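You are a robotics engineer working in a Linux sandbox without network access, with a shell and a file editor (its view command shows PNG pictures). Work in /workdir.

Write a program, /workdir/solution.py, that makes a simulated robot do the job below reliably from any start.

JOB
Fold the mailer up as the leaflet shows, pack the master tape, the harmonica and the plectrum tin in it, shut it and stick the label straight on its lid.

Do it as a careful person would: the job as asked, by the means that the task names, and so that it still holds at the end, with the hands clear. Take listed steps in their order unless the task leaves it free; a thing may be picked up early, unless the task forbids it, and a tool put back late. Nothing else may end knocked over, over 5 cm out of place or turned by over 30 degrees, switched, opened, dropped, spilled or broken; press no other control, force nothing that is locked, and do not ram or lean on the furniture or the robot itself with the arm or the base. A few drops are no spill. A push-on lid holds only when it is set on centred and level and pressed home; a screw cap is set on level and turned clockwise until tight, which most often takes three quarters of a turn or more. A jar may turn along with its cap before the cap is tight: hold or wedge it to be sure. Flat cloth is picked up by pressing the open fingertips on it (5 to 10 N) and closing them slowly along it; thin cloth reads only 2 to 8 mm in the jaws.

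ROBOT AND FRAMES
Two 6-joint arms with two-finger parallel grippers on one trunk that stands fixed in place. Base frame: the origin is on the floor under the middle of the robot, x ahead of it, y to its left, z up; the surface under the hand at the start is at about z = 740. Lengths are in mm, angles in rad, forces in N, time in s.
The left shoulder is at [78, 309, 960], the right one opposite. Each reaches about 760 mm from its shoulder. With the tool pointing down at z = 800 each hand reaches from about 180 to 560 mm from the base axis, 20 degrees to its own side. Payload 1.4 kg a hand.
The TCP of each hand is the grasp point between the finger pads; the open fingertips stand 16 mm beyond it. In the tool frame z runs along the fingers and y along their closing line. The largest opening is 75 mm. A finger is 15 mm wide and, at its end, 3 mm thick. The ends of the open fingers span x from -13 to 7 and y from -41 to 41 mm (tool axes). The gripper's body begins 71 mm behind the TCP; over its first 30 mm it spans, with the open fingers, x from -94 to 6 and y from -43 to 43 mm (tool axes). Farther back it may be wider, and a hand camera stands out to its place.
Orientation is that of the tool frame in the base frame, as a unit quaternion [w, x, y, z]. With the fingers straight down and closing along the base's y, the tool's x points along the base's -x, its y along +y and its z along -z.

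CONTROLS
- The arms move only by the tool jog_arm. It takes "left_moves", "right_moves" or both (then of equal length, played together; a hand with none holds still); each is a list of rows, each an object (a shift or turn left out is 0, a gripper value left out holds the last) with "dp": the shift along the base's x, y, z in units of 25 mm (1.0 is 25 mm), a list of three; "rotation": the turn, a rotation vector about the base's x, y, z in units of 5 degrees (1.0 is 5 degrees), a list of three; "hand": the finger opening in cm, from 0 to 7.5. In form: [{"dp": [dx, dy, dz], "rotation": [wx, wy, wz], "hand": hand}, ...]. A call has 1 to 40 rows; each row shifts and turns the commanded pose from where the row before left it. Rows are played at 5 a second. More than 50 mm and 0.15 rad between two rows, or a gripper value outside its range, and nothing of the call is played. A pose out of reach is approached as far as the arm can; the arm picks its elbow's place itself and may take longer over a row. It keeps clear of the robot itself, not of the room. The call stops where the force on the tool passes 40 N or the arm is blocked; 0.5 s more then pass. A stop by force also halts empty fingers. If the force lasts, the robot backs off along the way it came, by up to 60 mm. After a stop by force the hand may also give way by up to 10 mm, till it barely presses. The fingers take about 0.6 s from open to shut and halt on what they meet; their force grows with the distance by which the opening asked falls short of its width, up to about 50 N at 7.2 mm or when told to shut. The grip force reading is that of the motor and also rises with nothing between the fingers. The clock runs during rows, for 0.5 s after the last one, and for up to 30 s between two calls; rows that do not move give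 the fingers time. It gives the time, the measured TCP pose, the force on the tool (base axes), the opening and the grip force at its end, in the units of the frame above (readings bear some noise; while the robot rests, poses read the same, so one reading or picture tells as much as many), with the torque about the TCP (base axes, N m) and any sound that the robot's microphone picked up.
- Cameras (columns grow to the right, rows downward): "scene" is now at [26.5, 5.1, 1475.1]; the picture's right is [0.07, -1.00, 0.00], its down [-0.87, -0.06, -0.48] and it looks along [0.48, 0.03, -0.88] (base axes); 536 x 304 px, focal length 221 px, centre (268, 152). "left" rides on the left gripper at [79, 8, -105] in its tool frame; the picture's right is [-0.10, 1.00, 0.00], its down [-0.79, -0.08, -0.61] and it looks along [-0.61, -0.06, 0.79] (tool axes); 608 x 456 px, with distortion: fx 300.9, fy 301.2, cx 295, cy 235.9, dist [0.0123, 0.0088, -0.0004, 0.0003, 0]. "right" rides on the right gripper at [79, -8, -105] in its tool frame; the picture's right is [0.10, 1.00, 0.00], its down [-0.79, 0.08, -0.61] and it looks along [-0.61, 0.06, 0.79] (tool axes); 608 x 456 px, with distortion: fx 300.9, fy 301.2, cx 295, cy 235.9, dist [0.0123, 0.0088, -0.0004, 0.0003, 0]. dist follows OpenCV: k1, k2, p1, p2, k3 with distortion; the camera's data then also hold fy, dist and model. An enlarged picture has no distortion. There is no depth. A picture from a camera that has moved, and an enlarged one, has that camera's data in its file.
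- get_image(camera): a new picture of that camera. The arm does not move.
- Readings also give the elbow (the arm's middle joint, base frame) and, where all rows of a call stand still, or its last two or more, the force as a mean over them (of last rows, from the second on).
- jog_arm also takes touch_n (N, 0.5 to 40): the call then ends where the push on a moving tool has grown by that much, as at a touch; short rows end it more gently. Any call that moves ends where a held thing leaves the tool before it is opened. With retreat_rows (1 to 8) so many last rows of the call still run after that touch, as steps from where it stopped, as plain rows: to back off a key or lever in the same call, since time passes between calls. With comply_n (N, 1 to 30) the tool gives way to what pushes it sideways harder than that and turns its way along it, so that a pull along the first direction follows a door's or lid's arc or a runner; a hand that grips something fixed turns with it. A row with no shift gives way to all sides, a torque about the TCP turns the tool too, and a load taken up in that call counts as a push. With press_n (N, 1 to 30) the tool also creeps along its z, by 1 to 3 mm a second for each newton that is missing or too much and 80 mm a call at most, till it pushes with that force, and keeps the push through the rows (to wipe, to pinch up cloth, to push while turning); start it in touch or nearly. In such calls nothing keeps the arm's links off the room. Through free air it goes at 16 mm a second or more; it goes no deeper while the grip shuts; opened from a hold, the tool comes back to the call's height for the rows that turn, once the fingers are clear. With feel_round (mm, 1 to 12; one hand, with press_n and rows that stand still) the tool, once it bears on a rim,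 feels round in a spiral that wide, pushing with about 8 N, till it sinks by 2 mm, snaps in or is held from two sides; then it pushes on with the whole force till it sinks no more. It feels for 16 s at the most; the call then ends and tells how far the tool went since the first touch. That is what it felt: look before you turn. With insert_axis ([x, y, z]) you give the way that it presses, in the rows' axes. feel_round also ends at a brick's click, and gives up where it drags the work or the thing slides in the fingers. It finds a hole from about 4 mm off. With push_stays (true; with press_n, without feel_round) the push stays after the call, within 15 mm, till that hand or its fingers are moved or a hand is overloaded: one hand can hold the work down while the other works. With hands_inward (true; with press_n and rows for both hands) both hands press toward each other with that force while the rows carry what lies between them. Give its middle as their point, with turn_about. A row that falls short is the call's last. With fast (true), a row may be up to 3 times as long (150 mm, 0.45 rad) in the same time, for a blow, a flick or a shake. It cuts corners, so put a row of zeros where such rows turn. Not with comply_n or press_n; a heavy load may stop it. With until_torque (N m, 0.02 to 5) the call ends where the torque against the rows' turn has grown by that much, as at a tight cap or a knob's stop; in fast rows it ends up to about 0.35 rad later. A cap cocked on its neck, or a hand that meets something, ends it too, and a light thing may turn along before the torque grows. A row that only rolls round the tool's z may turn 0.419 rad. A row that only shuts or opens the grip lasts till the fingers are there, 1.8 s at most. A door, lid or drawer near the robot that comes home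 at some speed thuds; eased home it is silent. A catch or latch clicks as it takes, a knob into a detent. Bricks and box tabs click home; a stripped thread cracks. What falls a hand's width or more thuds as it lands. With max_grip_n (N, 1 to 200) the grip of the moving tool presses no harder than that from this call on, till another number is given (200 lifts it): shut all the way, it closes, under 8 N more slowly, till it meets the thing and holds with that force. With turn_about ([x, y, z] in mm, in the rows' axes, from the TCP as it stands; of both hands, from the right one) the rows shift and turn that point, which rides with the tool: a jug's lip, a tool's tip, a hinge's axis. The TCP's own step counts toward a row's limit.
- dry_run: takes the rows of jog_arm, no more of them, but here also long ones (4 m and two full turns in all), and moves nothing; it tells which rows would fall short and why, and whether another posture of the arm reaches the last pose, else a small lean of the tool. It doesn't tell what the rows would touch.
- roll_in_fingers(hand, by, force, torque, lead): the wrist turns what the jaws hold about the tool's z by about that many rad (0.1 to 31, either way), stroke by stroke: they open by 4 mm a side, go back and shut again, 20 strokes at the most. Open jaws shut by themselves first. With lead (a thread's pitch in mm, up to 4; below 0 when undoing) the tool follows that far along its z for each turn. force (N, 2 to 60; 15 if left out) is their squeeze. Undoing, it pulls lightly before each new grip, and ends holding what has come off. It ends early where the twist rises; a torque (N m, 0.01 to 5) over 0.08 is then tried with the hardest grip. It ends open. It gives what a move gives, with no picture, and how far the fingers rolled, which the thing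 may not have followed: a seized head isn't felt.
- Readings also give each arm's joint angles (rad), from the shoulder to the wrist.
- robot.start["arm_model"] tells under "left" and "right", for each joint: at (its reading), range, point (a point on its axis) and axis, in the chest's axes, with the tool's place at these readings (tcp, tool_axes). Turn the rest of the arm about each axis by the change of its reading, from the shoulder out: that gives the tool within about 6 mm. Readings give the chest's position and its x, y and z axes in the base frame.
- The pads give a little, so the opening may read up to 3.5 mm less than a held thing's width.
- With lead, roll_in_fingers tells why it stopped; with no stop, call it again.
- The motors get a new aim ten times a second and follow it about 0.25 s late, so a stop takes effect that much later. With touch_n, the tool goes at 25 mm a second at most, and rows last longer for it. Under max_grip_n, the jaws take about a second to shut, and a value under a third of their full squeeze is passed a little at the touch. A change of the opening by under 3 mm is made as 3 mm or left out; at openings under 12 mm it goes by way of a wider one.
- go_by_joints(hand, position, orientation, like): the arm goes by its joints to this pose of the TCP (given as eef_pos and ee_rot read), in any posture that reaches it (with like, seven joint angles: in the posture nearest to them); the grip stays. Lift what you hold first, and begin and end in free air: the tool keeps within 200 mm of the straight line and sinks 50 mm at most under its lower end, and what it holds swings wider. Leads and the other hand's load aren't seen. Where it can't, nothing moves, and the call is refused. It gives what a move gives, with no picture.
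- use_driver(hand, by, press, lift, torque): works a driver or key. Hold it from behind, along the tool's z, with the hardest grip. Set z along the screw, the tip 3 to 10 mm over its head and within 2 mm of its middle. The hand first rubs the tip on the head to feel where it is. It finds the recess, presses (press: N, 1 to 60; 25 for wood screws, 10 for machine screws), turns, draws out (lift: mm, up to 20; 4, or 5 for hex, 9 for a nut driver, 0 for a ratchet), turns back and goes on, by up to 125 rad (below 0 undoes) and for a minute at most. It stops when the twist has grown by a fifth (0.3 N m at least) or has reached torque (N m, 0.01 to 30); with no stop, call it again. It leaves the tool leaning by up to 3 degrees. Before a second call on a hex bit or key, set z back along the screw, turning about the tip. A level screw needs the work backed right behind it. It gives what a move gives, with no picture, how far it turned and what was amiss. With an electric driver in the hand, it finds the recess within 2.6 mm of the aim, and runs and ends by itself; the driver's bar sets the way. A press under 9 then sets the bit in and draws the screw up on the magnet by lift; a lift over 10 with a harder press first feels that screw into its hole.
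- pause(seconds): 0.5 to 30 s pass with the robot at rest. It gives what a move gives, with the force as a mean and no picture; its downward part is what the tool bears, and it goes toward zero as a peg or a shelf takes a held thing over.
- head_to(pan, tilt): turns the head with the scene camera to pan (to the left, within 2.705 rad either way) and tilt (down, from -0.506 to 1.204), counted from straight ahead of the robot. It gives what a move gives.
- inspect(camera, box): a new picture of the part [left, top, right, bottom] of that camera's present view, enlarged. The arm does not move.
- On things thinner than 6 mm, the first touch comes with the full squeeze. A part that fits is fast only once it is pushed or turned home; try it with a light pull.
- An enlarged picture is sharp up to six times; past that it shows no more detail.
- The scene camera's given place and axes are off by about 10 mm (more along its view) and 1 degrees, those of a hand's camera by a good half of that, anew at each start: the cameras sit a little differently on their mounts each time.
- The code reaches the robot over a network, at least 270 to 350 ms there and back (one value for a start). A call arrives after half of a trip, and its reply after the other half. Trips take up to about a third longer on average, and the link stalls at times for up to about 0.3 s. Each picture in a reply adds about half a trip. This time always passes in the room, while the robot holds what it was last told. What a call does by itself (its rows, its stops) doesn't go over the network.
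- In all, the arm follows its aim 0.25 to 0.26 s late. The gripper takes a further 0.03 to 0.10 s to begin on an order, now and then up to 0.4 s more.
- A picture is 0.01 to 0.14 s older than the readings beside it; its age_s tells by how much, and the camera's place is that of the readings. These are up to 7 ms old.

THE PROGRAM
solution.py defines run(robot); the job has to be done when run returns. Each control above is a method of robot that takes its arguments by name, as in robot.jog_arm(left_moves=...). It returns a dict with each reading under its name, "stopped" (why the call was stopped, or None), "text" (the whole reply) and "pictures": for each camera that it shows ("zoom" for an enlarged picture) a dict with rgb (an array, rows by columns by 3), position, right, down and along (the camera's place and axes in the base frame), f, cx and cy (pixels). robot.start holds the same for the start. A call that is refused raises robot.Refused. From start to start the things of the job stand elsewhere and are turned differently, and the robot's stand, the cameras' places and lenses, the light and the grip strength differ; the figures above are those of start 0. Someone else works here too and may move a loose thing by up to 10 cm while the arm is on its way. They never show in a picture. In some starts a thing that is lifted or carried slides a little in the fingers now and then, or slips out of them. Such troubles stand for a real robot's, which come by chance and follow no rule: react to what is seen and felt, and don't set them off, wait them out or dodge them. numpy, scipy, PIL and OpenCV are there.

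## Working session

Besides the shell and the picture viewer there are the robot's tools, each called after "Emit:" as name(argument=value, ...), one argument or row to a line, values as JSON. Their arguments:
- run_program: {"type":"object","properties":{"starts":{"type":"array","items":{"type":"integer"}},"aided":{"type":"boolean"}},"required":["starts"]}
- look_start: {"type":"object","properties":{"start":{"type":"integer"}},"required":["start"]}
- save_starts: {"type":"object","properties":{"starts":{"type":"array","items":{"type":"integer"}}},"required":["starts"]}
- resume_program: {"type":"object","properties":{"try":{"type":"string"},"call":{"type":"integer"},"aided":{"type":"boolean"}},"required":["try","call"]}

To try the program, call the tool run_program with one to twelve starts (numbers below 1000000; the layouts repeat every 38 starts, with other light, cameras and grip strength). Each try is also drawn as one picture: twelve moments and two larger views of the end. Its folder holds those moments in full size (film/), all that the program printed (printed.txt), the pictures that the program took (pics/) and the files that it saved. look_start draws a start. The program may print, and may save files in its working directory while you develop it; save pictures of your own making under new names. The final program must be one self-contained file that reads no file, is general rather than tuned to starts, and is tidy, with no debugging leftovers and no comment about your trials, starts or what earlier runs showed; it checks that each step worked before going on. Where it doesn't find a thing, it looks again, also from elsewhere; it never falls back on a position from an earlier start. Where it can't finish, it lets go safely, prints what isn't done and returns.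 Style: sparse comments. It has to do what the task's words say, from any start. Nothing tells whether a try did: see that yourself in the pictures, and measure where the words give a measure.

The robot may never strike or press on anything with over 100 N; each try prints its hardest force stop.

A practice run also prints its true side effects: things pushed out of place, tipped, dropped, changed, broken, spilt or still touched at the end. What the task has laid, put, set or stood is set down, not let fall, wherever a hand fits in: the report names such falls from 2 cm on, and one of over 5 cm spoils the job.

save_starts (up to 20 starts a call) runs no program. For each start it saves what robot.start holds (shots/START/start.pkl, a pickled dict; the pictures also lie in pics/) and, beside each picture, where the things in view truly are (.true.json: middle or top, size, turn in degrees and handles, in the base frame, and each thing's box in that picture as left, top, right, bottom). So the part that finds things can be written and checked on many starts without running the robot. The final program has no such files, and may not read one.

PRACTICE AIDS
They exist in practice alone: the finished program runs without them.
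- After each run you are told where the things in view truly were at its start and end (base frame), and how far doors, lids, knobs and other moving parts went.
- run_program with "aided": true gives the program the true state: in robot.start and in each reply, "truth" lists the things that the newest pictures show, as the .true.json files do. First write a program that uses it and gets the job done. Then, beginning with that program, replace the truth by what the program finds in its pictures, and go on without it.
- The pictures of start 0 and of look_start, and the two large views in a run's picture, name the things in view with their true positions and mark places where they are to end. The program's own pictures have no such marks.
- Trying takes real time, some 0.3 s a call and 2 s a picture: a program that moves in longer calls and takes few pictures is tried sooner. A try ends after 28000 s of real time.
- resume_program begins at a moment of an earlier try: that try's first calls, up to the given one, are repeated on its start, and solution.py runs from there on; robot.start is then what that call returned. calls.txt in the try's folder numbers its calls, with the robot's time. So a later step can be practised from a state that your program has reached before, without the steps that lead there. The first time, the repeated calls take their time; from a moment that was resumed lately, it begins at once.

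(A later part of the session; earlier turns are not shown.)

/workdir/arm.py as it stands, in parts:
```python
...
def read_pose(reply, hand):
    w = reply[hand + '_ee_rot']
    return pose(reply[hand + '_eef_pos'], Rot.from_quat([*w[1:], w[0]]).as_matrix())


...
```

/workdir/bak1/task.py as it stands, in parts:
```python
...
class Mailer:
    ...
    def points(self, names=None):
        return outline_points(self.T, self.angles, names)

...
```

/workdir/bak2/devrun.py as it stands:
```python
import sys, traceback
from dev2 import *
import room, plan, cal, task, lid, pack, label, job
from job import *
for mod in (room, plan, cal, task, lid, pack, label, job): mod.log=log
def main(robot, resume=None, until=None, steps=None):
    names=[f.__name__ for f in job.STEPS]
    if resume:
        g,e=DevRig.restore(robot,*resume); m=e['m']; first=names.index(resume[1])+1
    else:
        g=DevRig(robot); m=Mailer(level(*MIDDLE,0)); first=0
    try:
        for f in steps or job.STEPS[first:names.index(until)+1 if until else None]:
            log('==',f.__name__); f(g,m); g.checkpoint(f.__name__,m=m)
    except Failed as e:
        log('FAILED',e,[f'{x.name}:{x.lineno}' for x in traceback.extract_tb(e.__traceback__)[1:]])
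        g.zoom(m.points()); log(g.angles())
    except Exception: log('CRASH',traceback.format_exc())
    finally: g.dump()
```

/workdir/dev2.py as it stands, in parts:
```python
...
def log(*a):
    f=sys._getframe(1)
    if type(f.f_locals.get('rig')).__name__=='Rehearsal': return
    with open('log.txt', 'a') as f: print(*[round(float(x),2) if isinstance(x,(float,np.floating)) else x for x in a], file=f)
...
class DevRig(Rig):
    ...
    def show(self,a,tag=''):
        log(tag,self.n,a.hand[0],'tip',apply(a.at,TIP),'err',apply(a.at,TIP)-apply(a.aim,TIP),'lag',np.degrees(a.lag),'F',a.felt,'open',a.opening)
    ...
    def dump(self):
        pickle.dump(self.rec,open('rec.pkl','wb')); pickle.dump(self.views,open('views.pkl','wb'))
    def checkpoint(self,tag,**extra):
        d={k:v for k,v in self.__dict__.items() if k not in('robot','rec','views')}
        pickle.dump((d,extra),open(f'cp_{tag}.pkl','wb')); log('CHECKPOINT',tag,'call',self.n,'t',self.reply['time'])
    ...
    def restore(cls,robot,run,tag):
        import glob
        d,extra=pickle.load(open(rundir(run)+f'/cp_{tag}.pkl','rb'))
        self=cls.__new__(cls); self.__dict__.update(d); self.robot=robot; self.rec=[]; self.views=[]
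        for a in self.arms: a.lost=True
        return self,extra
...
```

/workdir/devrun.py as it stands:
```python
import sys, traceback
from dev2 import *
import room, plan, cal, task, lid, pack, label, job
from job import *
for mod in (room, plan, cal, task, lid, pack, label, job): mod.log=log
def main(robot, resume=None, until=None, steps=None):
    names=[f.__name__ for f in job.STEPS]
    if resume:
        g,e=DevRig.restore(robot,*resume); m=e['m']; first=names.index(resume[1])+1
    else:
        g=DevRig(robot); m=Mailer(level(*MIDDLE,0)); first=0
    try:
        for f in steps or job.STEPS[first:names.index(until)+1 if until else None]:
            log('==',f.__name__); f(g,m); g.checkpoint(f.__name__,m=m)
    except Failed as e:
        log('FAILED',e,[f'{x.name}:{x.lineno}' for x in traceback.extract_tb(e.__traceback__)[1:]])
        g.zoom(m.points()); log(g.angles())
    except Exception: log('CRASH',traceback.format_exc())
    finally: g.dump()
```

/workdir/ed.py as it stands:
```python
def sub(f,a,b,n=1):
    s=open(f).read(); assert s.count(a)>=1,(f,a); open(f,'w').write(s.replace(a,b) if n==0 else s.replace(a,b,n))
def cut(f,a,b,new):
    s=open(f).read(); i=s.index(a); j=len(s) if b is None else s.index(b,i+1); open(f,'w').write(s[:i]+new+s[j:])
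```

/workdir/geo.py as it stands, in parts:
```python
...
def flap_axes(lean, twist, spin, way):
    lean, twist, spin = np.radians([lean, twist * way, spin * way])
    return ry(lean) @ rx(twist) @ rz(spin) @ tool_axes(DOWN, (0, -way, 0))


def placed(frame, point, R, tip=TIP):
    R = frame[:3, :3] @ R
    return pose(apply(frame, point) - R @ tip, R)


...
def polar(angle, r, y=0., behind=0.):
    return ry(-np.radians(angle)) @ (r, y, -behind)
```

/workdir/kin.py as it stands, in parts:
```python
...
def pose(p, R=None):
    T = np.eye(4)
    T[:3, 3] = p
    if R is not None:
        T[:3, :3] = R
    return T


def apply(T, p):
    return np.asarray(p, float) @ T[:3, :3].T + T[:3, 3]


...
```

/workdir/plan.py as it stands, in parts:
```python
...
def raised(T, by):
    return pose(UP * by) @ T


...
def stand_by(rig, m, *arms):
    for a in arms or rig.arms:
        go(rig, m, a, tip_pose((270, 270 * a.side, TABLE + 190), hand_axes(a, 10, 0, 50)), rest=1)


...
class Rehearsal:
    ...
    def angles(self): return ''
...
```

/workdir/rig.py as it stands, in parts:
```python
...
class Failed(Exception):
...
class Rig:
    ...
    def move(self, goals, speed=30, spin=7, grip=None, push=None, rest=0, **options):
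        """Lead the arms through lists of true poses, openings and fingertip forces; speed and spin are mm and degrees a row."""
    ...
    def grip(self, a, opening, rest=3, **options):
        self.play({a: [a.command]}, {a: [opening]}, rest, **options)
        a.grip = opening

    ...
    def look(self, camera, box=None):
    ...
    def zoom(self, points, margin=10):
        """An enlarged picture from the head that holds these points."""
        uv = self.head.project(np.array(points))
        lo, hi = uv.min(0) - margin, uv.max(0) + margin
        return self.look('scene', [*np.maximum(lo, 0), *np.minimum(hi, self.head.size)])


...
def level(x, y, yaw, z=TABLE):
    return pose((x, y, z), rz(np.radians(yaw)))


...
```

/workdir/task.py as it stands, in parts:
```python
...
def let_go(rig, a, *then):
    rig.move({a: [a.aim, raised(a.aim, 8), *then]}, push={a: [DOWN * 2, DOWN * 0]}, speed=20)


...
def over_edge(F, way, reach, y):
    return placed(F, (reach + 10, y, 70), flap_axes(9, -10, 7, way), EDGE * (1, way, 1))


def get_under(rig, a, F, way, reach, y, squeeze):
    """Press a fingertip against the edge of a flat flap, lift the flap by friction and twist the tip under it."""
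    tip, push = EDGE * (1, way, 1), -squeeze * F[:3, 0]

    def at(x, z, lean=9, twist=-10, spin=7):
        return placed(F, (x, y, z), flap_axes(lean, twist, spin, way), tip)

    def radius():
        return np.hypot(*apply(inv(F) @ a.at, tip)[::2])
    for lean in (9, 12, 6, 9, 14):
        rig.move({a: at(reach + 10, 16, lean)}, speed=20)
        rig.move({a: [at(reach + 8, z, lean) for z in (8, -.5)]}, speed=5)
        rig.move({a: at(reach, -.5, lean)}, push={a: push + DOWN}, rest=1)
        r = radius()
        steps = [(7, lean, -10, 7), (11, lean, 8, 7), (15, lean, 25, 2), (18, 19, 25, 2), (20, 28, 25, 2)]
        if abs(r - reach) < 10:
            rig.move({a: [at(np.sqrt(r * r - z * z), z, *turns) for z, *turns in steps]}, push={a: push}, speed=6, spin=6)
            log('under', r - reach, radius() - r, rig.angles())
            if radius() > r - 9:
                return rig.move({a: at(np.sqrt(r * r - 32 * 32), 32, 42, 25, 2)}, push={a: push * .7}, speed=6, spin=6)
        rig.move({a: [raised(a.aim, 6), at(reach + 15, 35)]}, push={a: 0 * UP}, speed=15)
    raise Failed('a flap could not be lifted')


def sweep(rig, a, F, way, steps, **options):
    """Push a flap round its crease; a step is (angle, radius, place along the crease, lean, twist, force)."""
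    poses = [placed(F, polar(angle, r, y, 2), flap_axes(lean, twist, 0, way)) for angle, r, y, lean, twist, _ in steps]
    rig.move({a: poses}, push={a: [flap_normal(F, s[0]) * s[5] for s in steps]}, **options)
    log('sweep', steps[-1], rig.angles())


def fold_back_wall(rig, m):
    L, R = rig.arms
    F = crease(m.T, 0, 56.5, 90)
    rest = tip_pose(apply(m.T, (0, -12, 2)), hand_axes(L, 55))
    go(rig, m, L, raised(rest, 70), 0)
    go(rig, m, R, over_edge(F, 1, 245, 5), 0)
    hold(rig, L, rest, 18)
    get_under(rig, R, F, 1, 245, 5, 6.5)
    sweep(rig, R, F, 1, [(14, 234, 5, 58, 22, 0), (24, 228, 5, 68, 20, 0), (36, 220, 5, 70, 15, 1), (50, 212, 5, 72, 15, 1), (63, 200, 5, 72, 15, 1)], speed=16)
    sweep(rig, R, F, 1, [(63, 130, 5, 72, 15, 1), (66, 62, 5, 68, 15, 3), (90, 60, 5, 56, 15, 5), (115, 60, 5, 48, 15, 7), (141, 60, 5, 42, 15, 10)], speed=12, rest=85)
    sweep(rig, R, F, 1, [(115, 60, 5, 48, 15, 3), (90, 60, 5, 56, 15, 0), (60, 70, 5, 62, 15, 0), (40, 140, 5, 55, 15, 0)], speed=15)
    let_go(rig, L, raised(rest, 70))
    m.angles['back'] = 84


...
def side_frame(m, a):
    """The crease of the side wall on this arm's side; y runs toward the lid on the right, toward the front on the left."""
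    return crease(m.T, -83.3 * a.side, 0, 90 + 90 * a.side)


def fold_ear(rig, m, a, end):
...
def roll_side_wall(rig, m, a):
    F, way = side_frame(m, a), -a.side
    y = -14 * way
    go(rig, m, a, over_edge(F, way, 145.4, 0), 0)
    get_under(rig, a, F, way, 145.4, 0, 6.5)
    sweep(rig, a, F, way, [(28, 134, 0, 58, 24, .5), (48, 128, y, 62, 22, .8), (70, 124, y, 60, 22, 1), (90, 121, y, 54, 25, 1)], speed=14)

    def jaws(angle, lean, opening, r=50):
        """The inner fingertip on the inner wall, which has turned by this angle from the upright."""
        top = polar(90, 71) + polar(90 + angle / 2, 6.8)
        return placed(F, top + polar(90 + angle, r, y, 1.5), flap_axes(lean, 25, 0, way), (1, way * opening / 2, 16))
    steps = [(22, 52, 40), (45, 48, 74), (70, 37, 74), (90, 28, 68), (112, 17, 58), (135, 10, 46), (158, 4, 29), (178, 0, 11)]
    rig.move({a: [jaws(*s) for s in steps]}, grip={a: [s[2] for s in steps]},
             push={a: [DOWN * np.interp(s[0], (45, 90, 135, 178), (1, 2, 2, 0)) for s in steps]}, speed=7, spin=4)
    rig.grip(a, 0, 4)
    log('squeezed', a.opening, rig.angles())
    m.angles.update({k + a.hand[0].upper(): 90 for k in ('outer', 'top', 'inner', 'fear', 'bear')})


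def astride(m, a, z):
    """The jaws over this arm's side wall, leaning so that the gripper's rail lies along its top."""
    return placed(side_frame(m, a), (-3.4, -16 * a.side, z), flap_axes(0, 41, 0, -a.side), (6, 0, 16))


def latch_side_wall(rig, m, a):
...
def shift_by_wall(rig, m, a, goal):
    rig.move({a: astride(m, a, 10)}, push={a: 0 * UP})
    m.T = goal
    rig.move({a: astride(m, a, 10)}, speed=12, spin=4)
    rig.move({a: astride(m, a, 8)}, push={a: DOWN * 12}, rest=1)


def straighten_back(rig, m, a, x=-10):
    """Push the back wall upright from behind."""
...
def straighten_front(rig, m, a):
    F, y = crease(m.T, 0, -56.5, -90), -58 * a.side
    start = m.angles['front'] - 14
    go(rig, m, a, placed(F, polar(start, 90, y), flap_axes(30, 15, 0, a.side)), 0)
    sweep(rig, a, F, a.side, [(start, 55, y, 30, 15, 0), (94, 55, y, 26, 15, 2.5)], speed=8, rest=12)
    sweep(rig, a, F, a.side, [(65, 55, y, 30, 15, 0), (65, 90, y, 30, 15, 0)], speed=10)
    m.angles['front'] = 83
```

```bash
cd /workdir; cat > x1.py <<'E'
from devrun import *
BASE=[(7,0,-10,7),(11,0,8,7),(15,0,25,2),(18,10,25,2),(20,19,25,2)]
TW=[(2.5,0,2,7),(6,0,16,7),(10,0,30,5),(13,10,30,2),(17,19,28,2)]
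TW2=[(1.5,0,2,7),(4.5,0,16,7),(7.5,0,30,5),(10,10,32,2),(15,19,28,2)]
MIX=[(5,0,0,7),(10,0,14,7),(14,0,28,4),(17,10,28,2),(20,19,25,2)]
def attempt(rig,a,F,way,reach,name,steps,lean=9,squeeze=6,speed=6,spin=6,opening=0,down=1,start=(-10,7)):
    tip=np.array([-7,2.8*way if not opening else -way*opening/2,13]); push=-squeeze*F[:3,0]
    def at(x,z,lean,twist=start[0],spin=start[1]): return placed(F,(x,0,z),flap_axes(lean,twist,spin,way),tip)
    def radius(): return np.hypot(*apply(inv(F)@a.at,tip)[::2])
    rig.move({a:at(reach+10,16,lean)},speed=20,grip={a:opening})
    rig.move({a:[at(reach+8,z,lean) for z in (8,-1.5)]},push={a:[0*UP,DOWN]},speed=5)
    z00=apply(inv(F)@a.at,tip)[2]
    rig.move({a:at(reach-3,-1.5,lean)},push={a:-3*F[:3,0]+1.5*DOWN},rest=1)
    r0=radius(); z0=apply(inv(F)@a.at,tip)[2]
    rig.move({a:at(r0,z0,lean)},push={a:push+DOWN*down},rest=1)
    r=radius(); z1=apply(inv(F)@a.at,tip)[2]
    rig.move({a:[at(np.sqrt(r*r-z*z),z+z1+.5,lean+l*(28-lean)/19,t,s) for z,l,t,s in steps]},push={a:push},speed=speed,spin=spin)
    ok=radius()>r-9
    log('TRY',a.hand[0],name,'OK' if ok else 'no',r0-reach,r-reach,'z',z00,z0,z1,'jump',radius()-r,rig.angles())
    rig.move({a:[at(reach+4,12,20,20) if ok else raised(a.aim,6),at(reach+15,16 if ok else 35,lean)]},push={a:0*UP},speed=15)
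def trials(rig,m,a):
    F,way=side_frame(m,a),-a.side
    go(rig,m,a,over_edge(F,way,145.4,0),0)
    for rep in range(3):
        for name,steps,k in [('base9',BASE,{}),('tw9',TW,{}),('tw4',TW,dict(lean=4)),('tw14',TW,dict(lean=14)),('tw2-9',TW2,{}),('mix9',MIX,{}),
            ('twsq4',TW,dict(squeeze=4)),('twdown0',TW,dict(down=0)),('padtw',TW,dict(opening=60,lean=6))]:
            attempt(rig,a,F,way,145.4,name,steps,**k)
def exp(rig,m):
    trials(rig,m,rig.right)
def go_on(robot,run,tag,steps):
    g,e=DevRig.restore(robot,run,tag); m=e['m']
    for a in g.arms: a.lost=False
    try:
        for f in steps: log('==',f.__name__); f(g,m); g.checkpoint(f.__name__,m=m)
    except Failed as e: log('FAILED',e,[f'{x.name}:{x.lineno}' for x in traceback.extract_tb(e.__traceback__)[1:]])
    except Exception: log('CRASH',traceback.format_exc())
    finally: g.dump()
E
cat > solution.py <<'E'
import sys; sys.path.insert(0,'/workdir')
from x1 import *
def run(robot): go_on(robot,'068_start5','held',[exp])
E
head -3 runs/068_start5/calls.txt | cut -c1-200; sed -n '197,201p' runs/068_start5/calls.txt | cut -c1-160
```

```text
1 3.1 s jog_arm
2 4.9 s head_to
3 5.3 s get_image
197 471.6 s jog_arm
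198 473.1 s jog_arm
199 475.8 s jog_arm
200 478.5 s jog_arm
201 480.1 s jog_arm
```

Emit:
resume_program(
  try="068_start5",
  call=199,
  aided=true,
)

```text
start 5: the program ran to its end; ended at 812 s after 163 calls; force stops 0; side effects: post box is still touched; picture: runs/069_start5/film.png
truly, at the start (base frame, mm): mailer middle [508.0, -2.0, 741.0], turned 41.0 degrees; master tape middle [489.0, -476.0, 752.0], turned -19.0 degrees; mailer inside top [506.0, 1.0, 743.0], turned 41.0 degrees; harmonica middle [525.0, -387.0, 753.0], turned -26.0 degrees; plectrum tin middle [558.0, -307.0, 752.0], turned -16.0 degrees; label middle [523.0, 390.0, 815.0], turned -116.0 degrees; mailer left lid wing middle [315.0, 72.0, 741.0], turned to 0.0 degrees (shut 90.0, open 0.0); mailer left back ear middle [369.0, -2.0, 741.0], turned to 0.0 degrees (shut 90.0, open 0.0); mailer lid middle [389.0, 136.0, 741.0], turned to -0.0 degrees (shut 90.0, open 0.0); mailer tuck flap middle [332.0, 202.0, 741.0], turned to -0.0 degrees (shut 90.0, open 0.0); mailer back wall middle [448.0, 68.0, 741.0], turned to -0.0 degrees (shut 90.0, open 0.0); mailer left wall top middle [389.0, -105.0, 741.0], turned to 0.0 degrees (shut 90.0, open 0.0); mailer left outer wall middle [418.0, -80.0, 741.0], turned to -0.0 degrees (shut 90.0, open 0.0); mailer left inner wall middle [360.0, -130.0, 741.0], turned to 0.0 degrees (shut 90.0, open 0.0); mailer right lid wing middle [464.0, 200.0, 741.0], turned to 0.0 degrees (shut 90.0, open 0.0); mailer right back ear middle [529.0, 135.0, 741.0], turned to 0.0 degrees (shut 90.0, open 0.0)
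truly, at the end (base frame, mm): mailer middle [427.0, 60.0, 741.0], turned -91.0 degrees; mailer inside top [431.0, 60.0, 743.0], turned -91.0 degrees; plectrum tin middle [558.0, -307.0, 752.0], turned -16.0 degrees; label middle [523.0, 390.0, 815.0], turned -116.0 degrees; mailer right inner wall middle [424.0, -136.0, 742.0], turned to 0.7 degrees (shut 90.0, open 0.0); mailer left outer wall middle [430.0, 179.0, 742.0], turned to 0.1 degrees (shut 90.0, open 0.0); mailer left front ear middle [369.0, 166.0, 775.0], turned to -0.5 degrees (shut 90.0, open 0.0); mailer right wall top middle [425.0, -98.0, 742.0], turned to 0.6 degrees (shut 90.0, open 0.0); mailer front wall middle [367.0, 61.0, 776.0], turned to 83.6 degrees (shut 90.0, open 0.0); mailer back wall middle [498.0, 59.0, 774.0], turned to 67.3 degrees (shut 90.0, open 0.0); mailer left wall top middle [430.0, 218.0, 742.0], turned to -0.1 degrees (shut 90.0, open 0.0); mailer right outer wall middle [425.0, -59.0, 741.0], turned to -0.0 degrees (shut 90.0, open 0.0); mailer right front ear middle [365.0, -44.0, 775.0], turned to -0.5 degrees (shut 90.0, open 0.0); mailer left inner wall middle [431.0, 256.0, 742.0], turned to -0.0 degrees (shut 90.0, open 0.0); mailer right back ear middle [495.0, -46.0, 773.0], turned to -0.3 degrees (shut 90.0, open 0.0); mailer left lid wing middle [534.0, 156.0, 857.0], turned to 0.0 degrees (shut 90.0, open 0.0)
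truly, parts that move: mailer left lid wing turns from 90 (shut) to 0 (open) degrees: 0 at the start, 0 to 0 on the way, 0 at the end; mailer left back ear turns from 90 (shut) to 0 (open) degrees: 0 at the start, -0.8 to 0 on the way, -0.6 at the end; mailer lid turns from 90 (shut) to 0 (open) degrees: -0 at the start, -0.2 to -0 on the way, -0.2 at the end; mailer tuck flap turns from 90 (shut) to 0 (open) degrees: -0 at the start, -1.2 to -0 on the way, -1.2 at the end; mailer back wall turns from 90 (shut) to 0 (open) degrees: -0 at the start, -0 to 67.3 on the way, 67.3 at the end; mailer left wall top turns from 90 (shut) to 0 (open) degrees: 0 at the start, -0.1 to 0 on the way, -0.1 at the end; mailer left outer wall turns from 90 (shut) to 0 (open) degrees: -0 at the start, -0 to 0.1 on the way, 0.1 at the end; mailer left inner wall turns from 90 (shut) to 0 (open) degrees: 0 at the start, 0 to 0 on the way, -0 at the end
```

```bash
cd /workdir; grep -E 'TRY|FAIL|CRASH|CHECK|STOP' runs/069_start5/log.txt | sed -E 's/ (back|front|fear.|bear.|lid|tuck|wing.)=[-0-9.]+//g' | cut -c1-200
```

```text
TRY r base9 OK -2.08 -3.09 z -1.37 -1.19 -0.37 jump 1.62 innerR=8.7 outerR=1.1 topR=8.9
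TRY r tw9 OK -2.35 -3.49 z -1.48 -1.58 -0.41 jump 1.23 innerR=7.4 outerR=2.2 topR=7.7
TRY r tw4 OK -2.12 -3.51 z -1.92 -1.76 -1.06 jump 0.82 innerR=7.9 outerR=2.2 topR=8.2
TRY r tw14 OK -2.43 -3.57 z -1.21 -1.02 -0.04 jump 1.21 innerR=6.6 outerR=2.2 topR=6.8
TRY r tw2-9 OK -2.77 -3.9 z -1.7 -1.1 -0.53 jump 1.47 innerR=6.2 outerR=2.2 topR=6.5
TRY r mix9 OK -2.79 -3.76 z -1.43 -1.09 -1.11 jump 0.55 innerR=8.6 outerR=1.6 topR=8.9
TRY r twsq4 OK -2.78 -3.45 z -1.41 -1.2 -0.83 jump 1.02 innerR=6.7 outerR=2.3 topR=7.1
TRY r twdown0 OK -3.01 -4.18 z -1.38 -1.26 0.01 jump 1.12 innerR=7.6 outerR=2.0 topR=7.8
TRY r padtw OK -2.75 -3.91 z -2.18 -2.02 -1.93 jump -1.21 innerR=7.2 outerR=2.2 topR=7.5
TRY r base9 OK -3.43 -4.34 z -1.39 -1.28 -1.48 jump 1.1 innerR=7.9 outerR=1.5 topR=8.1
TRY r tw9 OK -3.62 -4.56 z -1.69 -1.44 -0.67 jump 0.92 innerR=7.5 outerR=1.9 topR=7.7
TRY r tw4 OK -3.54 -5.05 z -2.05 -1.46 -1.66 jump 1.07 innerR=7.2 outerR=1.8 topR=7.5
TRY r tw14 OK -3.84 -5.02 z -1.45 -1.02 -0.71 jump 1.54 innerR=6.6 outerR=2.2 topR=6.8
TRY r tw2-9 OK -3.84 -5.0 z -1.52 -1.36 -1.54 jump 1.31 innerR=5.6 outerR=2.2 topR=5.9
TRY r mix9 OK -4.34 -5.14 z -1.51 -1.47 -0.3 jump 0.02 innerR=8.9 outerR=2.2 topR=9.1
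TRY r twsq4 OK -4.17 -4.55 z -1.7 -1.26 -1.29 jump 1.01 innerR=6.5 outerR=2.3 topR=7.0
TRY r twdown0 OK -4.25 -5.3 z -1.59 -1.24 -0.7 jump 0.99 innerR=6.7 outerR=2.2 topR=7.0
TRY r padtw OK -3.96 -5.44 z -2.04 -1.82 -1.99 jump -0.13 innerR=6.7 outerR=2.2 topR=7.0
TRY r base9 OK -4.59 -5.46 z -1.58 -1.55 -1.24 jump 0.78 innerR=8.0 outerR=1.6 topR=8.3
TRY r tw9 OK -4.78 -5.65 z -1.59 -1.52 -1.55 jump 0.6 innerR=7.6 outerR=2.2 topR=7.9
TRY r tw4 OK -4.49 -5.71 z -1.84 -1.74 -1.67 jump 0.78 innerR=7.7 outerR=2.2 topR=8.0
TRY r tw14 OK -4.92 -5.71 z -1.26 -1.3 -1.05 jump 0.74 innerR=7.0 outerR=2.2 topR=7.3
TRY r tw2-9 OK -4.92 -5.87 z -1.67 -1.47 -1.48 jump 1.19 innerR=6.1 outerR=2.2 topR=6.4
TRY r mix9 OK -5.0 -5.98 z -1.69 -1.44 -1.11 jump 0.02 innerR=9.2 outerR=1.8 topR=9.6
TRY r twsq4 OK -5.0 -5.55 z -1.51 -1.55 -1.18 jump 1.97 innerR=5.6 outerR=2.2 topR=6.0
TRY r twdown0 OK -5.04 -6.07 z -1.51 -1.13 -0.94 jump 0.66 innerR=7.6 outerR=2.2 topR=7.9
TRY r padtw OK -4.81 -6.16 z -1.86 -1.75 -2.0 jump -0.92 innerR=7.5 outerR=2.2 topR=7.8
CHECKPOINT exp call 362 t 811.4
```

```bash
cd /workdir; python3 - <<'E'
from ed import *
cut('task.py','def get_under','def sweep','''def get_under(rig, a, F, way, reach, y):
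    """Press a fingertip against the edge of a flat flap, then twist it: friction lifts the flap and the tip's corner gets under it."""
    tip, inward = EDGE * (1, way, 1), -F[:3, 0]

    def at(x, z, lean, twist=-10, spin=7):
        return placed(F, (x, y, z), flap_axes(lean, twist, spin, way), tip)

    def felt():
        x, _, z = apply(inv(F) @ a.at, tip)
        return np.hypot(x, z), z
    for lean, low in ((9, -1.5), (5, -3), (13, -3), (9, -5)):
        rig.move({a: at(reach + 11, 16, lean)}, speed=20)
        rig.move({a: [at(reach + 9, z, lean) for z in (8, low)]}, push={a: [0 * UP, DOWN]}, speed=5)
        rig.move({a: at(reach - 3, low, lean)}, push={a: 3 * inward + 1.5 * DOWN}, rest=1)
        r, table = felt()
        if abs(r - reach) < 10:
            rig.move({a: at(r, table, lean)}, push={a: 5.5 * inward + 1.5 * DOWN}, rest=1)
            r, table = felt()
            steps = [(3, lean, 2, 7), (6.5, lean, 16, 7), (10.5, lean, 30, 5), (13.5, 19, 30, 2), (17.5, 28, 28, 2)]
            rig.move({a: [at(np.sqrt(r * r - z * z), table + z, *turns) for z, *turns in steps]}, push={a: 5.5 * inward}, speed=6, spin=6)
            log('under', r - reach, table, felt()[0] - r, rig.angles())
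            if felt()[0] > r - 9:
                return rig.move({a: at(np.sqrt(r * r - 32 * 32), 32, 42, 25, 2)}, push={a: 4.5 * inward}, speed=6, spin=6)
        else:
            log('no edge', r - reach, table)
        rig.move({a: [raised(a.aim, 6), at(reach + 15, 35, lean)]}, push={a: 0 * UP}, speed=15)
    raise Failed('a flap could not be lifted')


''')
sub('task.py',"245, 5, 6.5)","245, 5)")
sub('task.py',"145.4, 0, 6.5)","145.4, 0)")
E
cat > x2.py <<'E'
from x1 import *
RAIL=np.array([6,0,-66.])
def press(rig,m):
    a=rig.right
    rig.show(a,'start')
    rig.move({a: astride(m, a, 14)}, push={a: DOWN*2}, rest=1)
    a.contact=RAIL
    rig.grip(a, 0, 2, max_grip_n=6)
    for f in (12,18,24,30):
        rig.move({a: astride(m, a, 9)}, push={a: DOWN*f}, speed=5, rest=5)
        rig.show(a,f); log(gap(a.command,read_pose(rig.reply,'right')),rig.clicks,rig.angles())
        if rig.clicks: break
    rig.move({a: astride(m, a, 9)}, push={a: DOWN*10}, speed=5, rest=5)
    rig.show(a,f); log(rig.clicks,rig.angles())
    rig.move({a: astride(m, a, 16)}, push={a: DOWN*0}, speed=5, rest=5)
    rig.grip(a,30,5); log(rig.clicks,rig.angles())
    rig.look('right'); rig.zoom(m.points())
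E
cat > solution.py <<'E'
import sys; sys.path.insert(0,'/workdir')
from x2 import *
def run(robot): go_on(robot,'067_start5','right_wall',[press])
E
```

```text
(no output)
```

Emit:
resume_program(
  try="067_start5",
  call=239,
  aided=true,
)

```text
start 5: the program ran to its end; ended at 626 s after 11 calls; force stops 0; side effects: post box right side is still touched; post box right inner is still touched; picture: runs/070_start5/film.png
truly, at the start (base frame, mm): mailer middle [508.0, -2.0, 741.0], turned 41.0 degrees; master tape middle [489.0, -476.0, 752.0], turned -19.0 degrees; mailer inside top [506.0, 1.0, 743.0], turned 41.0 degrees; harmonica middle [525.0, -387.0, 753.0], turned -26.0 degrees; plectrum tin middle [558.0, -307.0, 752.0], turned -16.0 degrees; label middle [523.0, 390.0, 815.0], turned -116.0 degrees; mailer left lid wing middle [315.0, 72.0, 741.0], turned to 0.0 degrees (shut 90.0, open 0.0); mailer left back ear middle [369.0, -2.0, 741.0], turned to 0.0 degrees (shut 90.0, open 0.0); mailer lid middle [389.0, 136.0, 741.0], turned to -0.0 degrees (shut 90.0, open 0.0); mailer tuck flap middle [332.0, 202.0, 741.0], turned to -0.0 degrees (shut 90.0, open 0.0); mailer back wall middle [448.0, 68.0, 741.0], turned to -0.0 degrees (shut 90.0, open 0.0); mailer left wall top middle [389.0, -105.0, 741.0], turned to 0.0 degrees (shut 90.0, open 0.0); mailer left outer wall middle [418.0, -80.0, 741.0], turned to -0.0 degrees (shut 90.0, open 0.0); mailer left inner wall middle [360.0, -130.0, 741.0], turned to 0.0 degrees (shut 90.0, open 0.0); mailer right lid wing middle [464.0, 200.0, 741.0], turned to 0.0 degrees (shut 90.0, open 0.0); mailer right back ear middle [529.0, 135.0, 741.0], turned to 0.0 degrees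 (shut 90.0, open 0.0)
truly, at the end (base frame, mm): mailer middle [427.0, 45.0, 742.0], turned -90.0 degrees; mailer inside top [431.0, 45.0, 743.0], turned -90.0 degrees; plectrum tin middle [558.0, -307.0, 752.0], turned -16.0 degrees; label middle [523.0, 390.0, 815.0], turned -116.0 degrees; mailer right inner wall middle [426.0, -21.0, 785.0], turned to 105.6 degrees (shut 90.0, open 0.0); mailer right outer wall middle [426.0, -38.0, 778.0], turned to 89.1 degrees (shut 90.0, open 0.0); mailer right back ear middle [463.0, -35.0, 779.0], turned to 89.3 degrees (shut 90.0, open 0.0); mailer right wall top middle [426.0, -36.0, 815.0], turned to 53.8 degrees (shut 90.0, open 0.0); mailer right front ear middle [391.0, -34.0, 779.0], turned to 89.4 degrees (shut 90.0, open 0.0); mailer back wall middle [488.0, 45.0, 777.0], turned to 81.8 degrees (shut 90.0, open 0.0); mailer front wall middle [366.0, 46.0, 777.0], turned to 83.9 degrees (shut 90.0, open 0.0); mailer right lid wing middle [502.0, -53.0, 866.0], turned to 0.2 degrees (shut 90.0, open 0.0); mailer lid middle [502.0, 46.0, 866.0], turned to -1.2 degrees (shut 90.0, open 0.0); mailer left back ear middle [489.0, 150.0, 775.0], turned to -0.7 degrees (shut 90.0, open 0.0); mailer left front ear middle [367.0, 151.0, 775.0], turned to -0.5 degrees (shut 90.0, open 0.0); mailer left outer wall middle [427.0, 164.0, 742.0], turned to 0.4 degrees (shut 90.0, open 0.0)
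truly, parts that move: mailer left lid wing turns from 90 (shut) to 0 (open) degrees: 0 at the start, 0 to 0 on the way, 0 at the end; mailer left back ear turns from 90 (shut) to 0 (open) degrees: 0 at the start, -0.8 to 0 on the way, -0.7 at the end; mailer lid turns from 90 (shut) to 0 (open) degrees: -0 at the start, -1.4 to -0 on the way, -1.2 at the end; mailer tuck flap turns from 90 (shut) to 0 (open) degrees: -0 at the start, -1.2 to -0 on the way, -1.2 at the end; mailer back wall turns from 90 (shut) to 0 (open) degrees: -0 at the start, -0 to 91.6 on the way, 81.8 at the end; mailer left wall top turns from 90 (shut) to 0 (open) degrees: 0 at the start, 0 to 0 on the way, -0 at the end; mailer left outer wall turns from 90 (shut) to 0 (open) degrees: -0 at the start, -0 to 0.4 on the way, 0.4 at the end; mailer left inner wall turns from 90 (shut) to 0 (open) degrees: 0 at the start, 0 to 0 on the way, 0 at the end
```

```bash
cd /workdir; cat runs/070_start5/log.txt | cut -c1-220
```

```text
== press
start 239 r tip [440.3 -42.8 753.7] err [-5.3 -0.   0.9] lag [-0.6  2.7  2.1  5.2 -1.4 -0.4] F [-0.8  2.   7.2] open 8.2
12 242 r tip [440.4 -44.9 753.2] err [-5.2 -2.2 -0.5] lag [-0.6  4.4  2.5  2.  -0.3 -0.7] F [-3.5  0.2 12.6] open 9.0
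(np.float64(62.48259306572507), np.float64(9.173093657932228)) 0 back=81.6 front=83.9 bearL=-0.7 lid=-1.2 bearR=89.9 fearR=89.9 innerR=117.2 wingR=0.2 outerR=90.3 topR=62.6
18 243 r tip [440.3 -45.1 752.7] err [-5.3 -2.4 -1. ] lag [-0.6  5.   2.8  3.  -0.6 -0.6] F [-2.9  0.3 15.9] open 9.0
(np.float64(73.20368473430857), np.float64(11.115913022123166)) 0 back=81.7 front=83.9 bearL=-0.7 lid=-1.2 bearR=89.8 fearR=89.8 innerR=116.2 wingR=0.2 outerR=90.2 topR=63.5
24 244 r tip [439.9 -44.8 752.6] err [-5.7 -2.1 -1.1] lag [-0.7  5.   2.7  3.  -0.6 -0.6] F [-3.1 -0.2 16. ] open 9.0
(np.float64(72.6509003074889), np.float64(11.01845400918399)) 0 back=81.7 front=83.9 bearL=-0.7 lid=-1.2 bearR=89.8 fearR=89.8 innerR=115.5 wingR=0.2 outerR=90.2 topR=64.3
30 245 r tip [440.  -44.8 752.6] err [-5.6 -2.1 -1.1] lag [-0.7  5.   2.6  3.  -0.8 -0.8] F [-2.4  0.3 15.4] open 9.0
(np.float64(71.73627343216859), np.float64(10.96731305281218)) 0 back=81.8 front=83.9 bearL=-0.7 lid=-1.2 bearR=89.7 fearR=89.7 innerR=115.1 wingR=0.2 outerR=90.2 topR=64.7
30 246 r tip [440.5 -44.3 753. ] err [-5.  -1.6 -0.7] lag [-0.6  3.9  1.7  1.7 -0.9 -0.5] F [-2.6  0.2 13.4] open 9.0
0 back=81.8 front=83.9 bearL=-0.7 lid=-1.2 bearR=89.7 fearR=89.7 innerR=114.9 wingR=0.2 outerR=90.1 topR=65.0
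0 back=81.8 front=83.9 bearL=-0.7 lid=-1.2 bearR=89.3 fearR=89.4 innerR=105.6 wingR=0.2 outerR=89.1 topR=53.8
CHECKPOINT press call 250 t 624.4
```

```bash
cd /workdir; cat > x2.py <<'E'
from x1 import *
RAIL=np.array([6,0,-66.])
def prep(rig,m):
    L,R=rig.arms
    fold_ear(rig, m, R, -1)
    fold_ear(rig, m, R, 1)
    m.angles.update(back=m.angles['back'] - 8, front=m.angles['front'] - 8)
    straighten_back(rig, m, R)
    straighten_front(rig, m, R)
    a=R; F, way = side_frame(m, a), -a.side
    y = -14 * way
    go(rig, m, a, over_edge(F, way, 145.4, 0), 0)
    get_under(rig, a, F, way, 145.4, 0)
    sweep(rig, a, F, way, [(28, 134, 0, 58, 24, .5), (48, 128, y, 62, 22, .8), (70, 124, y, 60, 22, 1), (90, 121, y, 54, 25, 1)], speed=14)
def roll(rig,m):
    a=rig.right; F, way = side_frame(m, a), -a.side
    y = -14 * way
    def jaws(angle, r, lean):
        tip = polar(90, 71) + polar(90 + angle / 2, 6.8) + polar(90 + angle, r, y, 1.5)
        opening = min(74, (2 - tip[0]) / np.cos(np.radians(lean)))
        return placed(F, tip, flap_axes(lean, 25, 0, way), (1, way * opening / 2, 16)), opening, DOWN * 130 / r * np.sin(np.radians(angle))
    for s in [(22, 50, 52), (45, 38, 48), (70, 26, 40), (90, 22, 32), (112, 22, 22), (135, 30, 12), (158, 42, 4), (178, 50, 0)]:
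        T,o,p=jaws(*s)
        rig.move({a:[T]},grip={a:[o]},push={a:[p]},speed=7,spin=4)
        log(s,o,a.opening,apply(a.at,TIP)-apply(a.aim,TIP),rig.angles())
    rig.grip(a, 0, 4, max_grip_n=10)
    log('squeezed', a.opening, rig.clicks, rig.angles())
    m.angles.update({k + a.hand[0].upper(): 90 for k in ('outer', 'top', 'inner', 'fear', 'bear')})
    rig.grip(a, 0, 4, max_grip_n=200)
    log('squeezed', a.opening, rig.clicks, rig.angles())
    latch_side_wall(rig,m,a)
E
cat > solution.py <<'E'
import sys; sys.path.insert(0,'/workdir')
from x2 import *
def run(robot): go_on(robot,'068_start5','held',[prep,roll])
E
```

```text
(no output)
```

Emit:
resume_program(
  try="068_start5",
  call=199,
  aided=true,
)

```text
start 5: the program ran to its end; ended at 591 s after 40 calls; force stops 0; side effects: post box is still touched; post box right side is still touched; post box right inner is still touched; post box right roll is still touched; picture: runs/071_start5/film.png
truly, at the start (base frame, mm): mailer middle [508.0, -2.0, 741.0], turned 41.0 degrees; master tape middle [489.0, -476.0, 752.0], turned -19.0 degrees; mailer inside top [506.0, 1.0, 743.0], turned 41.0 degrees; harmonica middle [525.0, -387.0, 753.0], turned -26.0 degrees; plectrum tin middle [558.0, -307.0, 752.0], turned -16.0 degrees; label middle [523.0, 390.0, 815.0], turned -116.0 degrees; mailer left lid wing middle [315.0, 72.0, 741.0], turned to 0.0 degrees (shut 90.0, open 0.0); mailer left back ear middle [369.0, -2.0, 741.0], turned to 0.0 degrees (shut 90.0, open 0.0); mailer lid middle [389.0, 136.0, 741.0], turned to -0.0 degrees (shut 90.0, open 0.0); mailer tuck flap middle [332.0, 202.0, 741.0], turned to -0.0 degrees (shut 90.0, open 0.0); mailer back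 wall middle [448.0, 68.0, 741.0], turned to -0.0 degrees (shut 90.0, open 0.0); mailer left wall top middle [389.0, -105.0, 741.0], turned to 0.0 degrees (shut 90.0, open 0.0); mailer left outer wall middle [418.0, -80.0, 741.0], turned to -0.0 degrees (shut 90.0, open 0.0); mailer left inner wall middle [360.0, -130.0, 741.0], turned to 0.0 degrees (shut 90.0, open 0.0); mailer right lid wing middle [464.0, 200.0, 741.0], turned to 0.0 degrees (shut 90.0, open 0.0); mailer right back ear middle [529.0, 135.0, 741.0], turned to 0.0 degrees (shut 90.0, open 0.0)
truly, at the end (base frame, mm): mailer middle [425.0, 56.0, 741.0], turned -91.0 degrees; mailer inside top [429.0, 56.0, 743.0], turned -91.0 degrees; harmonica middle [525.0, -387.0, 753.0], turned -26.0 degrees; plectrum tin middle [558.0, -307.0, 752.0], turned -16.0 degrees; mailer right outer wall middle [423.0, -27.0, 777.0], turned to 90.1 degrees (shut 90.0, open 0.0); mailer right inner wall middle [424.0, -21.0, 779.0], turned to 107.3 degrees (shut 90.0, open 0.0); mailer right back ear middle [459.0, -25.0, 779.0], turned to 89.6 degrees (shut 90.0, open 0.0); mailer right front ear middle [388.0, -23.0, 778.0], turned to 89.7 degrees (shut 90.0, open 0.0); mailer right wall top middle [423.0, -24.0, 814.0], turned to 72.9 degrees (shut 90.0, open 0.0); mailer left outer wall middle [429.0, 175.0, 742.0], turned to 0.0 degrees (shut 90.0, open 0.0); mailer left front ear middle [367.0, 163.0, 775.0], turned to -0.6 degrees (shut 90.0, open 0.0); mailer front wall middle [365.0, 58.0, 776.0], turned to 83.0 degrees (shut 90.0, open 0.0); mailer left back ear middle [489.0, 160.0, 775.0], turned to -0.7 degrees (shut 90.0, open 0.0); mailer back wall middle [487.0, 55.0, 777.0], turned to 82.5 degrees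 (shut 90.0, open 0.0); mailer left wall top middle [430.0, 214.0, 742.0], turned to -0.0 degrees (shut 90.0, open 0.0); mailer right lid wing middle [497.0, -44.0, 866.0], turned to 0.2 degrees (shut 90.0, open 0.0)
truly, parts that move: mailer left lid wing turns from 90 (shut) to 0 (open) degrees: 0 at the start, -0.2 to 0 on the way, -0.2 at the end; mailer left back ear turns from 90 (shut) to 0 (open) degrees: 0 at the start, -0.8 to 0 on the way, -0.7 at the end; mailer lid turns from 90 (shut) to 0 (open) degrees: -0 at the start, -1.2 to -0 on the way, -1.2 at the end; mailer tuck flap turns from 90 (shut) to 0 (open) degrees: -0 at the start, -0 to -0 on the way, -0 at the end; mailer back wall turns from 90 (shut) to 0 (open) degrees: -0 at the start, -0 to 92.5 on the way, 82.5 at the end; mailer left wall top turns from 90 (shut) to 0 (open) degrees: 0 at the start, 0 to 0 on the way, -0 at the end; mailer left outer wall turns from 90 (shut) to 0 (open) degrees: -0 at the start, -0 to -0 on the way, 0 at the end; mailer left inner wall turns from 90 (shut) to 0 (open) degrees: 0 at the start, 0 to 0 on the way, 0 at the end
```

```bash
cd /workdir; grep -v ^travel runs/071_start5/log.txt | sed -E 's/ (fearL|bearL|lid|tuck|wing.)=[-0-9.]+//g' | cut -c1-220
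```

```text
== prep
ear back=67.3 front=70.9 bearR=-0.8 fearR=160.5
ear back=67.3 front=70.9 bearR=-0.8 fearR=92.6
ear back=53.3 front=70.9 bearR=141.1 fearR=92.6
ear back=58.9 front=70.9 bearR=81.0 fearR=92.6
straight back=92.5 front=70.9 bearR=81.0
straight back=80.7 front=70.9 bearR=81.0
  TIGHT 213 hands 28 joint margins [53.7 59.4]
sweep (94, 55, 58, 26, 15, 2.5) back=80.5 front=92.4 bearR=81.0 fearR=92.5
sweep (65, 90, 58, 30, 15, 0) back=80.5 front=84.1 bearR=81.0 fearR=92.5
under -2.96 -0.36 2.28 back=80.5 front=84.1 innerR=5.9 outerR=2.9 topR=6.2
sweep (90, 121, -14, 54, 25, 1) back=78.7 front=84.1 fearR=92.5 innerR=6.8 outerR=6.8 topR=7.5
CHECKPOINT prep call 222 t 555.3
== roll
(22, 50, 52) 33.52 33.0 [-0.7 -7.1 -5.9] back=78.7 front=84.1 fearR=92.5 innerR=7.2 outerR=90.4 topR=8.3
(45, 38, 48) 45.45 46.0 [-0.3 -5.3 -2.2] back=78.6 front=84.1 bearR=92.1 fearR=94.4 innerR=13.4 outerR=90.7 topR=21.5
(70, 26, 40) 38.93 39.5 [-0.7 -3.1 -1.9] back=78.6 front=84.1 bearR=91.8 fearR=92.6 innerR=11.9 outerR=90.4 topR=45.2
(90, 22, 32) 33.97 33.8 [-1.9 -6.2 -6.5] back=78.9 front=84.1 bearR=88.1 fearR=92.6 innerR=11.6 outerR=84.5 topR=80.3
(112, 22, 22) 30.84 31.5 [-1.7 -1.1  0.4] back=79.2 front=84.1 bearR=98.1 fearR=92.6 innerR=16.0 outerR=88.5 topR=78.3
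(135, 30, 12) 31.24 30.8 [-1.2  2.1  9.9] back=80.3 front=83.7 bearR=106.5 fearR=112.6 innerR=34.6 outerR=92.3 topR=70.6
(158, 42, 4) 25.86 26.0 [ 0.3  2.7 22. ] back=80.2 front=83.2 bearR=97.2 fearR=100.8 innerR=71.5 outerR=91.4 topR=61.2
STOPPED 230 stopped in row 1 (right hand): the held thing left the tool; the commanded pose is now the measured one
(178, 50, 0) 12.04 11.0 [4.7 0.9 6.9] back=81.0 front=83.2 bearR=90.5 fearR=89.6 innerR=107.4 outerR=90.0 topR=69.1
squeezed 9.0 0 back=81.4 front=83.2 bearR=89.9 fearR=89.6 innerR=111.2 outerR=90.0 topR=68.8
squeezed 8.5 0 back=81.8 front=83.2 bearR=89.6 fearR=89.6 innerR=111.5 outerR=90.1 topR=68.5
latch 9.2 0 back=82.4 front=83.0 bearR=89.6 fearR=89.6 innerR=107.5 outerR=90.0 topR=72.6
CHECKPOINT roll call 239 t 590.5
```

```bash
cd /workdir; cat > x3.py <<'E'
from x1 import *
RAIL=np.array([6,0,-66.])
def press(rig,m):
    L,a=rig.arms
    let_go(rig, L, pose(m.T[:3, :3] @ (-20, -5, 60)) @ L.aim)
    stand_by(rig, m, L)
    shift_by_wall(rig,m,a,level(400,-70,-92))
    rig.move({a: astride(m, a, 12)}, push={a: DOWN*2}, rest=1)
    a.contact=RAIL
    rig.grip(a, 0, 2, max_grip_n=6)
    for f in (12,18,24,30):
        rig.move({a: astride(m, a, 9)}, push={a: DOWN*f}, speed=5, rest=5)
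        rig.show(a,f); log(np.array(gap(a.command,read_pose(rig.reply,'right'))),rig.clicks,rig.angles())
        if rig.clicks: break
    for k in range(3):
        if rig.clicks: break
        s=m.T[:3,1]
        rig.move({a: [astride(m, a, 9)]*4}, push={a: [DOWN*f+4*s,DOWN*f-4*s,DOWN*f+4*s,DOWN*f]}, speed=5, rest=1)
        rig.show(a,'wiggle'); log(rig.clicks,rig.angles())
    rig.move({a: astride(m, a, 9)}, push={a: DOWN*10}, speed=5, rest=5)
    rig.show(a,f); log(rig.clicks,rig.angles())
E
cat > solution.py <<'E'
import sys; sys.path.insert(0,'/workdir')
from x3 import *
def run(robot): go_on(robot,'071_start5','roll',[press])
E
```

```text
(no output)
```

Emit:
resume_program(
  try="071_start5",
  call=239,
  aided=true,
)

```text
start 5: the program ran to its end; ended at 626 s after 15 calls; force stops 0; side effects: post box right side is still touched; post box right inner is still touched; post box right roll is still touched; picture: runs/072_start5/film.png
truly, at the start (base frame, mm): mailer middle [508.0, -2.0, 741.0], turned 41.0 degrees; master tape middle [489.0, -476.0, 752.0], turned -19.0 degrees; mailer inside top [506.0, 1.0, 743.0], turned 41.0 degrees; harmonica middle [525.0, -387.0, 753.0], turned -26.0 degrees; plectrum tin middle [558.0, -307.0, 752.0], turned -16.0 degrees; label middle [523.0, 390.0, 815.0], turned -116.0 degrees; mailer left lid wing middle [315.0, 72.0, 741.0], turned to 0.0 degrees (shut 90.0, open 0.0); mailer left back ear middle [369.0, -2.0, 741.0], turned to 0.0 degrees (shut 90.0, open 0.0); mailer lid middle [389.0, 136.0, 741.0], turned to -0.0 degrees (shut 90.0, open 0.0); mailer tuck flap middle [332.0, 202.0, 741.0], turned to -0.0 degrees (shut 90.0, open 0.0); mailer back wall middle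 [448.0, 68.0, 741.0], turned to -0.0 degrees (shut 90.0, open 0.0); mailer left wall top middle [389.0, -105.0, 741.0], turned to 0.0 degrees (shut 90.0, open 0.0); mailer left outer wall middle [418.0, -80.0, 741.0], turned to -0.0 degrees (shut 90.0, open 0.0); mailer left inner wall middle [360.0, -130.0, 741.0], turned to 0.0 degrees (shut 90.0, open 0.0); mailer right lid wing middle [464.0, 200.0, 741.0], turned to 0.0 degrees (shut 90.0, open 0.0); mailer right back ear middle [529.0, 135.0, 741.0], turned to 0.0 degrees (shut 90.0, open 0.0)
truly, at the end (base frame, mm): mailer middle [399.0, -53.0, 742.0], turned -91.0 degrees; mailer inside top [403.0, -53.0, 743.0], turned -91.0 degrees; harmonica middle [525.0, -387.0, 753.0], turned -26.0 degrees; plectrum tin middle [558.0, -307.0, 752.0], turned -16.0 degrees; label middle [523.0, 390.0, 815.0], turned -116.0 degrees; mailer right outer wall middle [397.0, -137.0, 777.0], turned to 89.7 degrees (shut 90.0, open 0.0); mailer right inner wall middle [397.0, -130.0, 779.0], turned to 101.3 degrees (shut 90.0, open 0.0); mailer right back ear middle [432.0, -134.0, 778.0], turned to 89.5 degrees (shut 90.0, open 0.0); mailer right front ear middle [361.0, -132.0, 778.0], turned to 89.5 degrees (shut 90.0, open 0.0); mailer right wall top middle [397.0, -133.0, 813.0], turned to 79.0 degrees (shut 90.0, open 0.0); mailer back wall middle [459.0, -54.0, 777.0], turned to 83.0 degrees (shut 90.0, open 0.0); mailer front wall middle [338.0, -52.0, 776.0], turned to 83.0 degrees (shut 90.0, open 0.0); mailer right lid wing middle [469.0, -153.0, 866.0], turned to 0.2 degrees (shut 90.0, open 0.0); mailer lid middle [471.0, -55.0, 866.0], turned to -1.0 degrees (shut 90.0, open 0.0); mailer left back ear middle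 [462.0, 51.0, 775.0], turned to -0.7 degrees (shut 90.0, open 0.0); mailer left front ear middle [340.0, 53.0, 775.0], turned to -0.5 degrees (shut 90.0, open 0.0)
truly, parts that move: mailer left lid wing turns from 90 (shut) to 0 (open) degrees: 0 at the start, -0.2 to 0 on the way, -0.2 at the end; mailer left back ear turns from 90 (shut) to 0 (open) degrees: 0 at the start, -0.8 to 0 on the way, -0.7 at the end; mailer lid turns from 90 (shut) to 0 (open) degrees: -0 at the start, -1.2 to -0 on the way, -1 at the end; mailer tuck flap turns from 90 (shut) to 0 (open) degrees: -0 at the start, -0 to -0 on the way, -0 at the end; mailer back wall turns from 90 (shut) to 0 (open) degrees: -0 at the start, -0 to 92.5 on the way, 83 at the end; mailer left wall top turns from 90 (shut) to 0 (open) degrees: 0 at the start, 0 to 0 on the way, -0 at the end; mailer left outer wall turns from 90 (shut) to 0 (open) degrees: -0 at the start, -0 to -0 on the way, 0 at the end; mailer left inner wall turns from 90 (shut) to 0 (open) degrees: 0 at the start, 0 to 0 on the way, 0 at the end
```

```bash
cd /workdir; grep -v ^travel runs/072_start5/log.txt | sed -E 's/ (fearL|bearL|lid|tuck|wing.)=[-0-9.]+//g' | cut -c1-220
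```

```text
== press
12 247 r tip [ 413.1 -151.   752.2] err [-3.9 -0.5 -1.6] lag [ 0.   3.4  2.   3.3 -0.4  0.3] F [-1.1 -0.8 13.8] open 9.2
[51.8  8.6] 0 back=82.6 front=83.0 bearR=89.5 fearR=89.6 innerR=106.8 outerR=90.0 topR=73.4
18 248 r tip [ 412.6 -151.5  751.4] err [-4.4 -1.  -2.4] lag [-0.6  4.3  2.1  5.3 -1.8 -0.3] F [-2.2 -0.2 18. ] open 9.2
[67.5 12. ] 0 back=82.7 front=83.0 bearR=89.5 fearR=89.6 innerR=105.1 outerR=90.0 topR=75.1
24 249 r tip [ 412.7 -151.4  751.3] err [-4.3 -0.9 -2.5] lag [-0.6  4.2  1.8  5.3 -1.8 -0.4] F [-3.  -0.8 17.9] open 9.2
[64.1 11.6] 0 back=82.9 front=83.0 bearR=89.5 fearR=89.5 innerR=103.7 outerR=89.9 topR=76.5
30 250 r tip [ 412.8 -151.5  751.2] err [-4.2 -1.  -2.6] lag [-0.6  4.   1.9  5.2 -1.9 -0.6] F [-2.2  0.1 17.2] open 9.2
[63.  11.4] 0 back=83.0 front=83.0 bearR=89.5 fearR=89.5 innerR=102.9 outerR=89.9 topR=77.4
wiggle 251 r tip [ 412.9 -151.6  751.3] err [-4.1 -1.1 -2.5] lag [-0.6  3.6  1.9  5.2 -1.9 -0.7] F [-2.4  1.  15.2] open 9.2
0 back=83.0 front=83.0 bearR=89.5 fearR=89.5 innerR=102.2 outerR=89.8 topR=78.0
wiggle 252 r tip [ 413.  -151.6  751.4] err [-4.  -1.1 -2.4] lag [-0.5  3.5  1.8  5.3 -1.7 -0.6] F [-1.2  1.3 15. ] open 9.2
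0 back=83.0 front=83.0 bearR=89.5 fearR=89.5 innerR=101.8 outerR=89.8 topR=78.5
wiggle 253 r tip [ 413.  -151.5  751.4] err [-4.  -1.  -2.4] lag [-0.6  3.4  1.8  5.3 -1.8  0. ] F [-0.7 -0.5 15.1] open 9.2
0 back=83.0 front=83.0 bearR=89.5 fearR=89.5 innerR=101.4 outerR=89.7 topR=78.8
30 254 r tip [ 414.  -151.1  751.9] err [-3.  -0.6 -1.9] lag [-0.5  1.6  0.8  2.6 -1.3  0.1] F [-3.  -0.1  9.7] open 9.2
0 back=83.0 front=83.0 bearR=89.5 fearR=89.5 innerR=101.3 outerR=89.7 topR=79.0
CHECKPOINT press call 254 t 626.0
```

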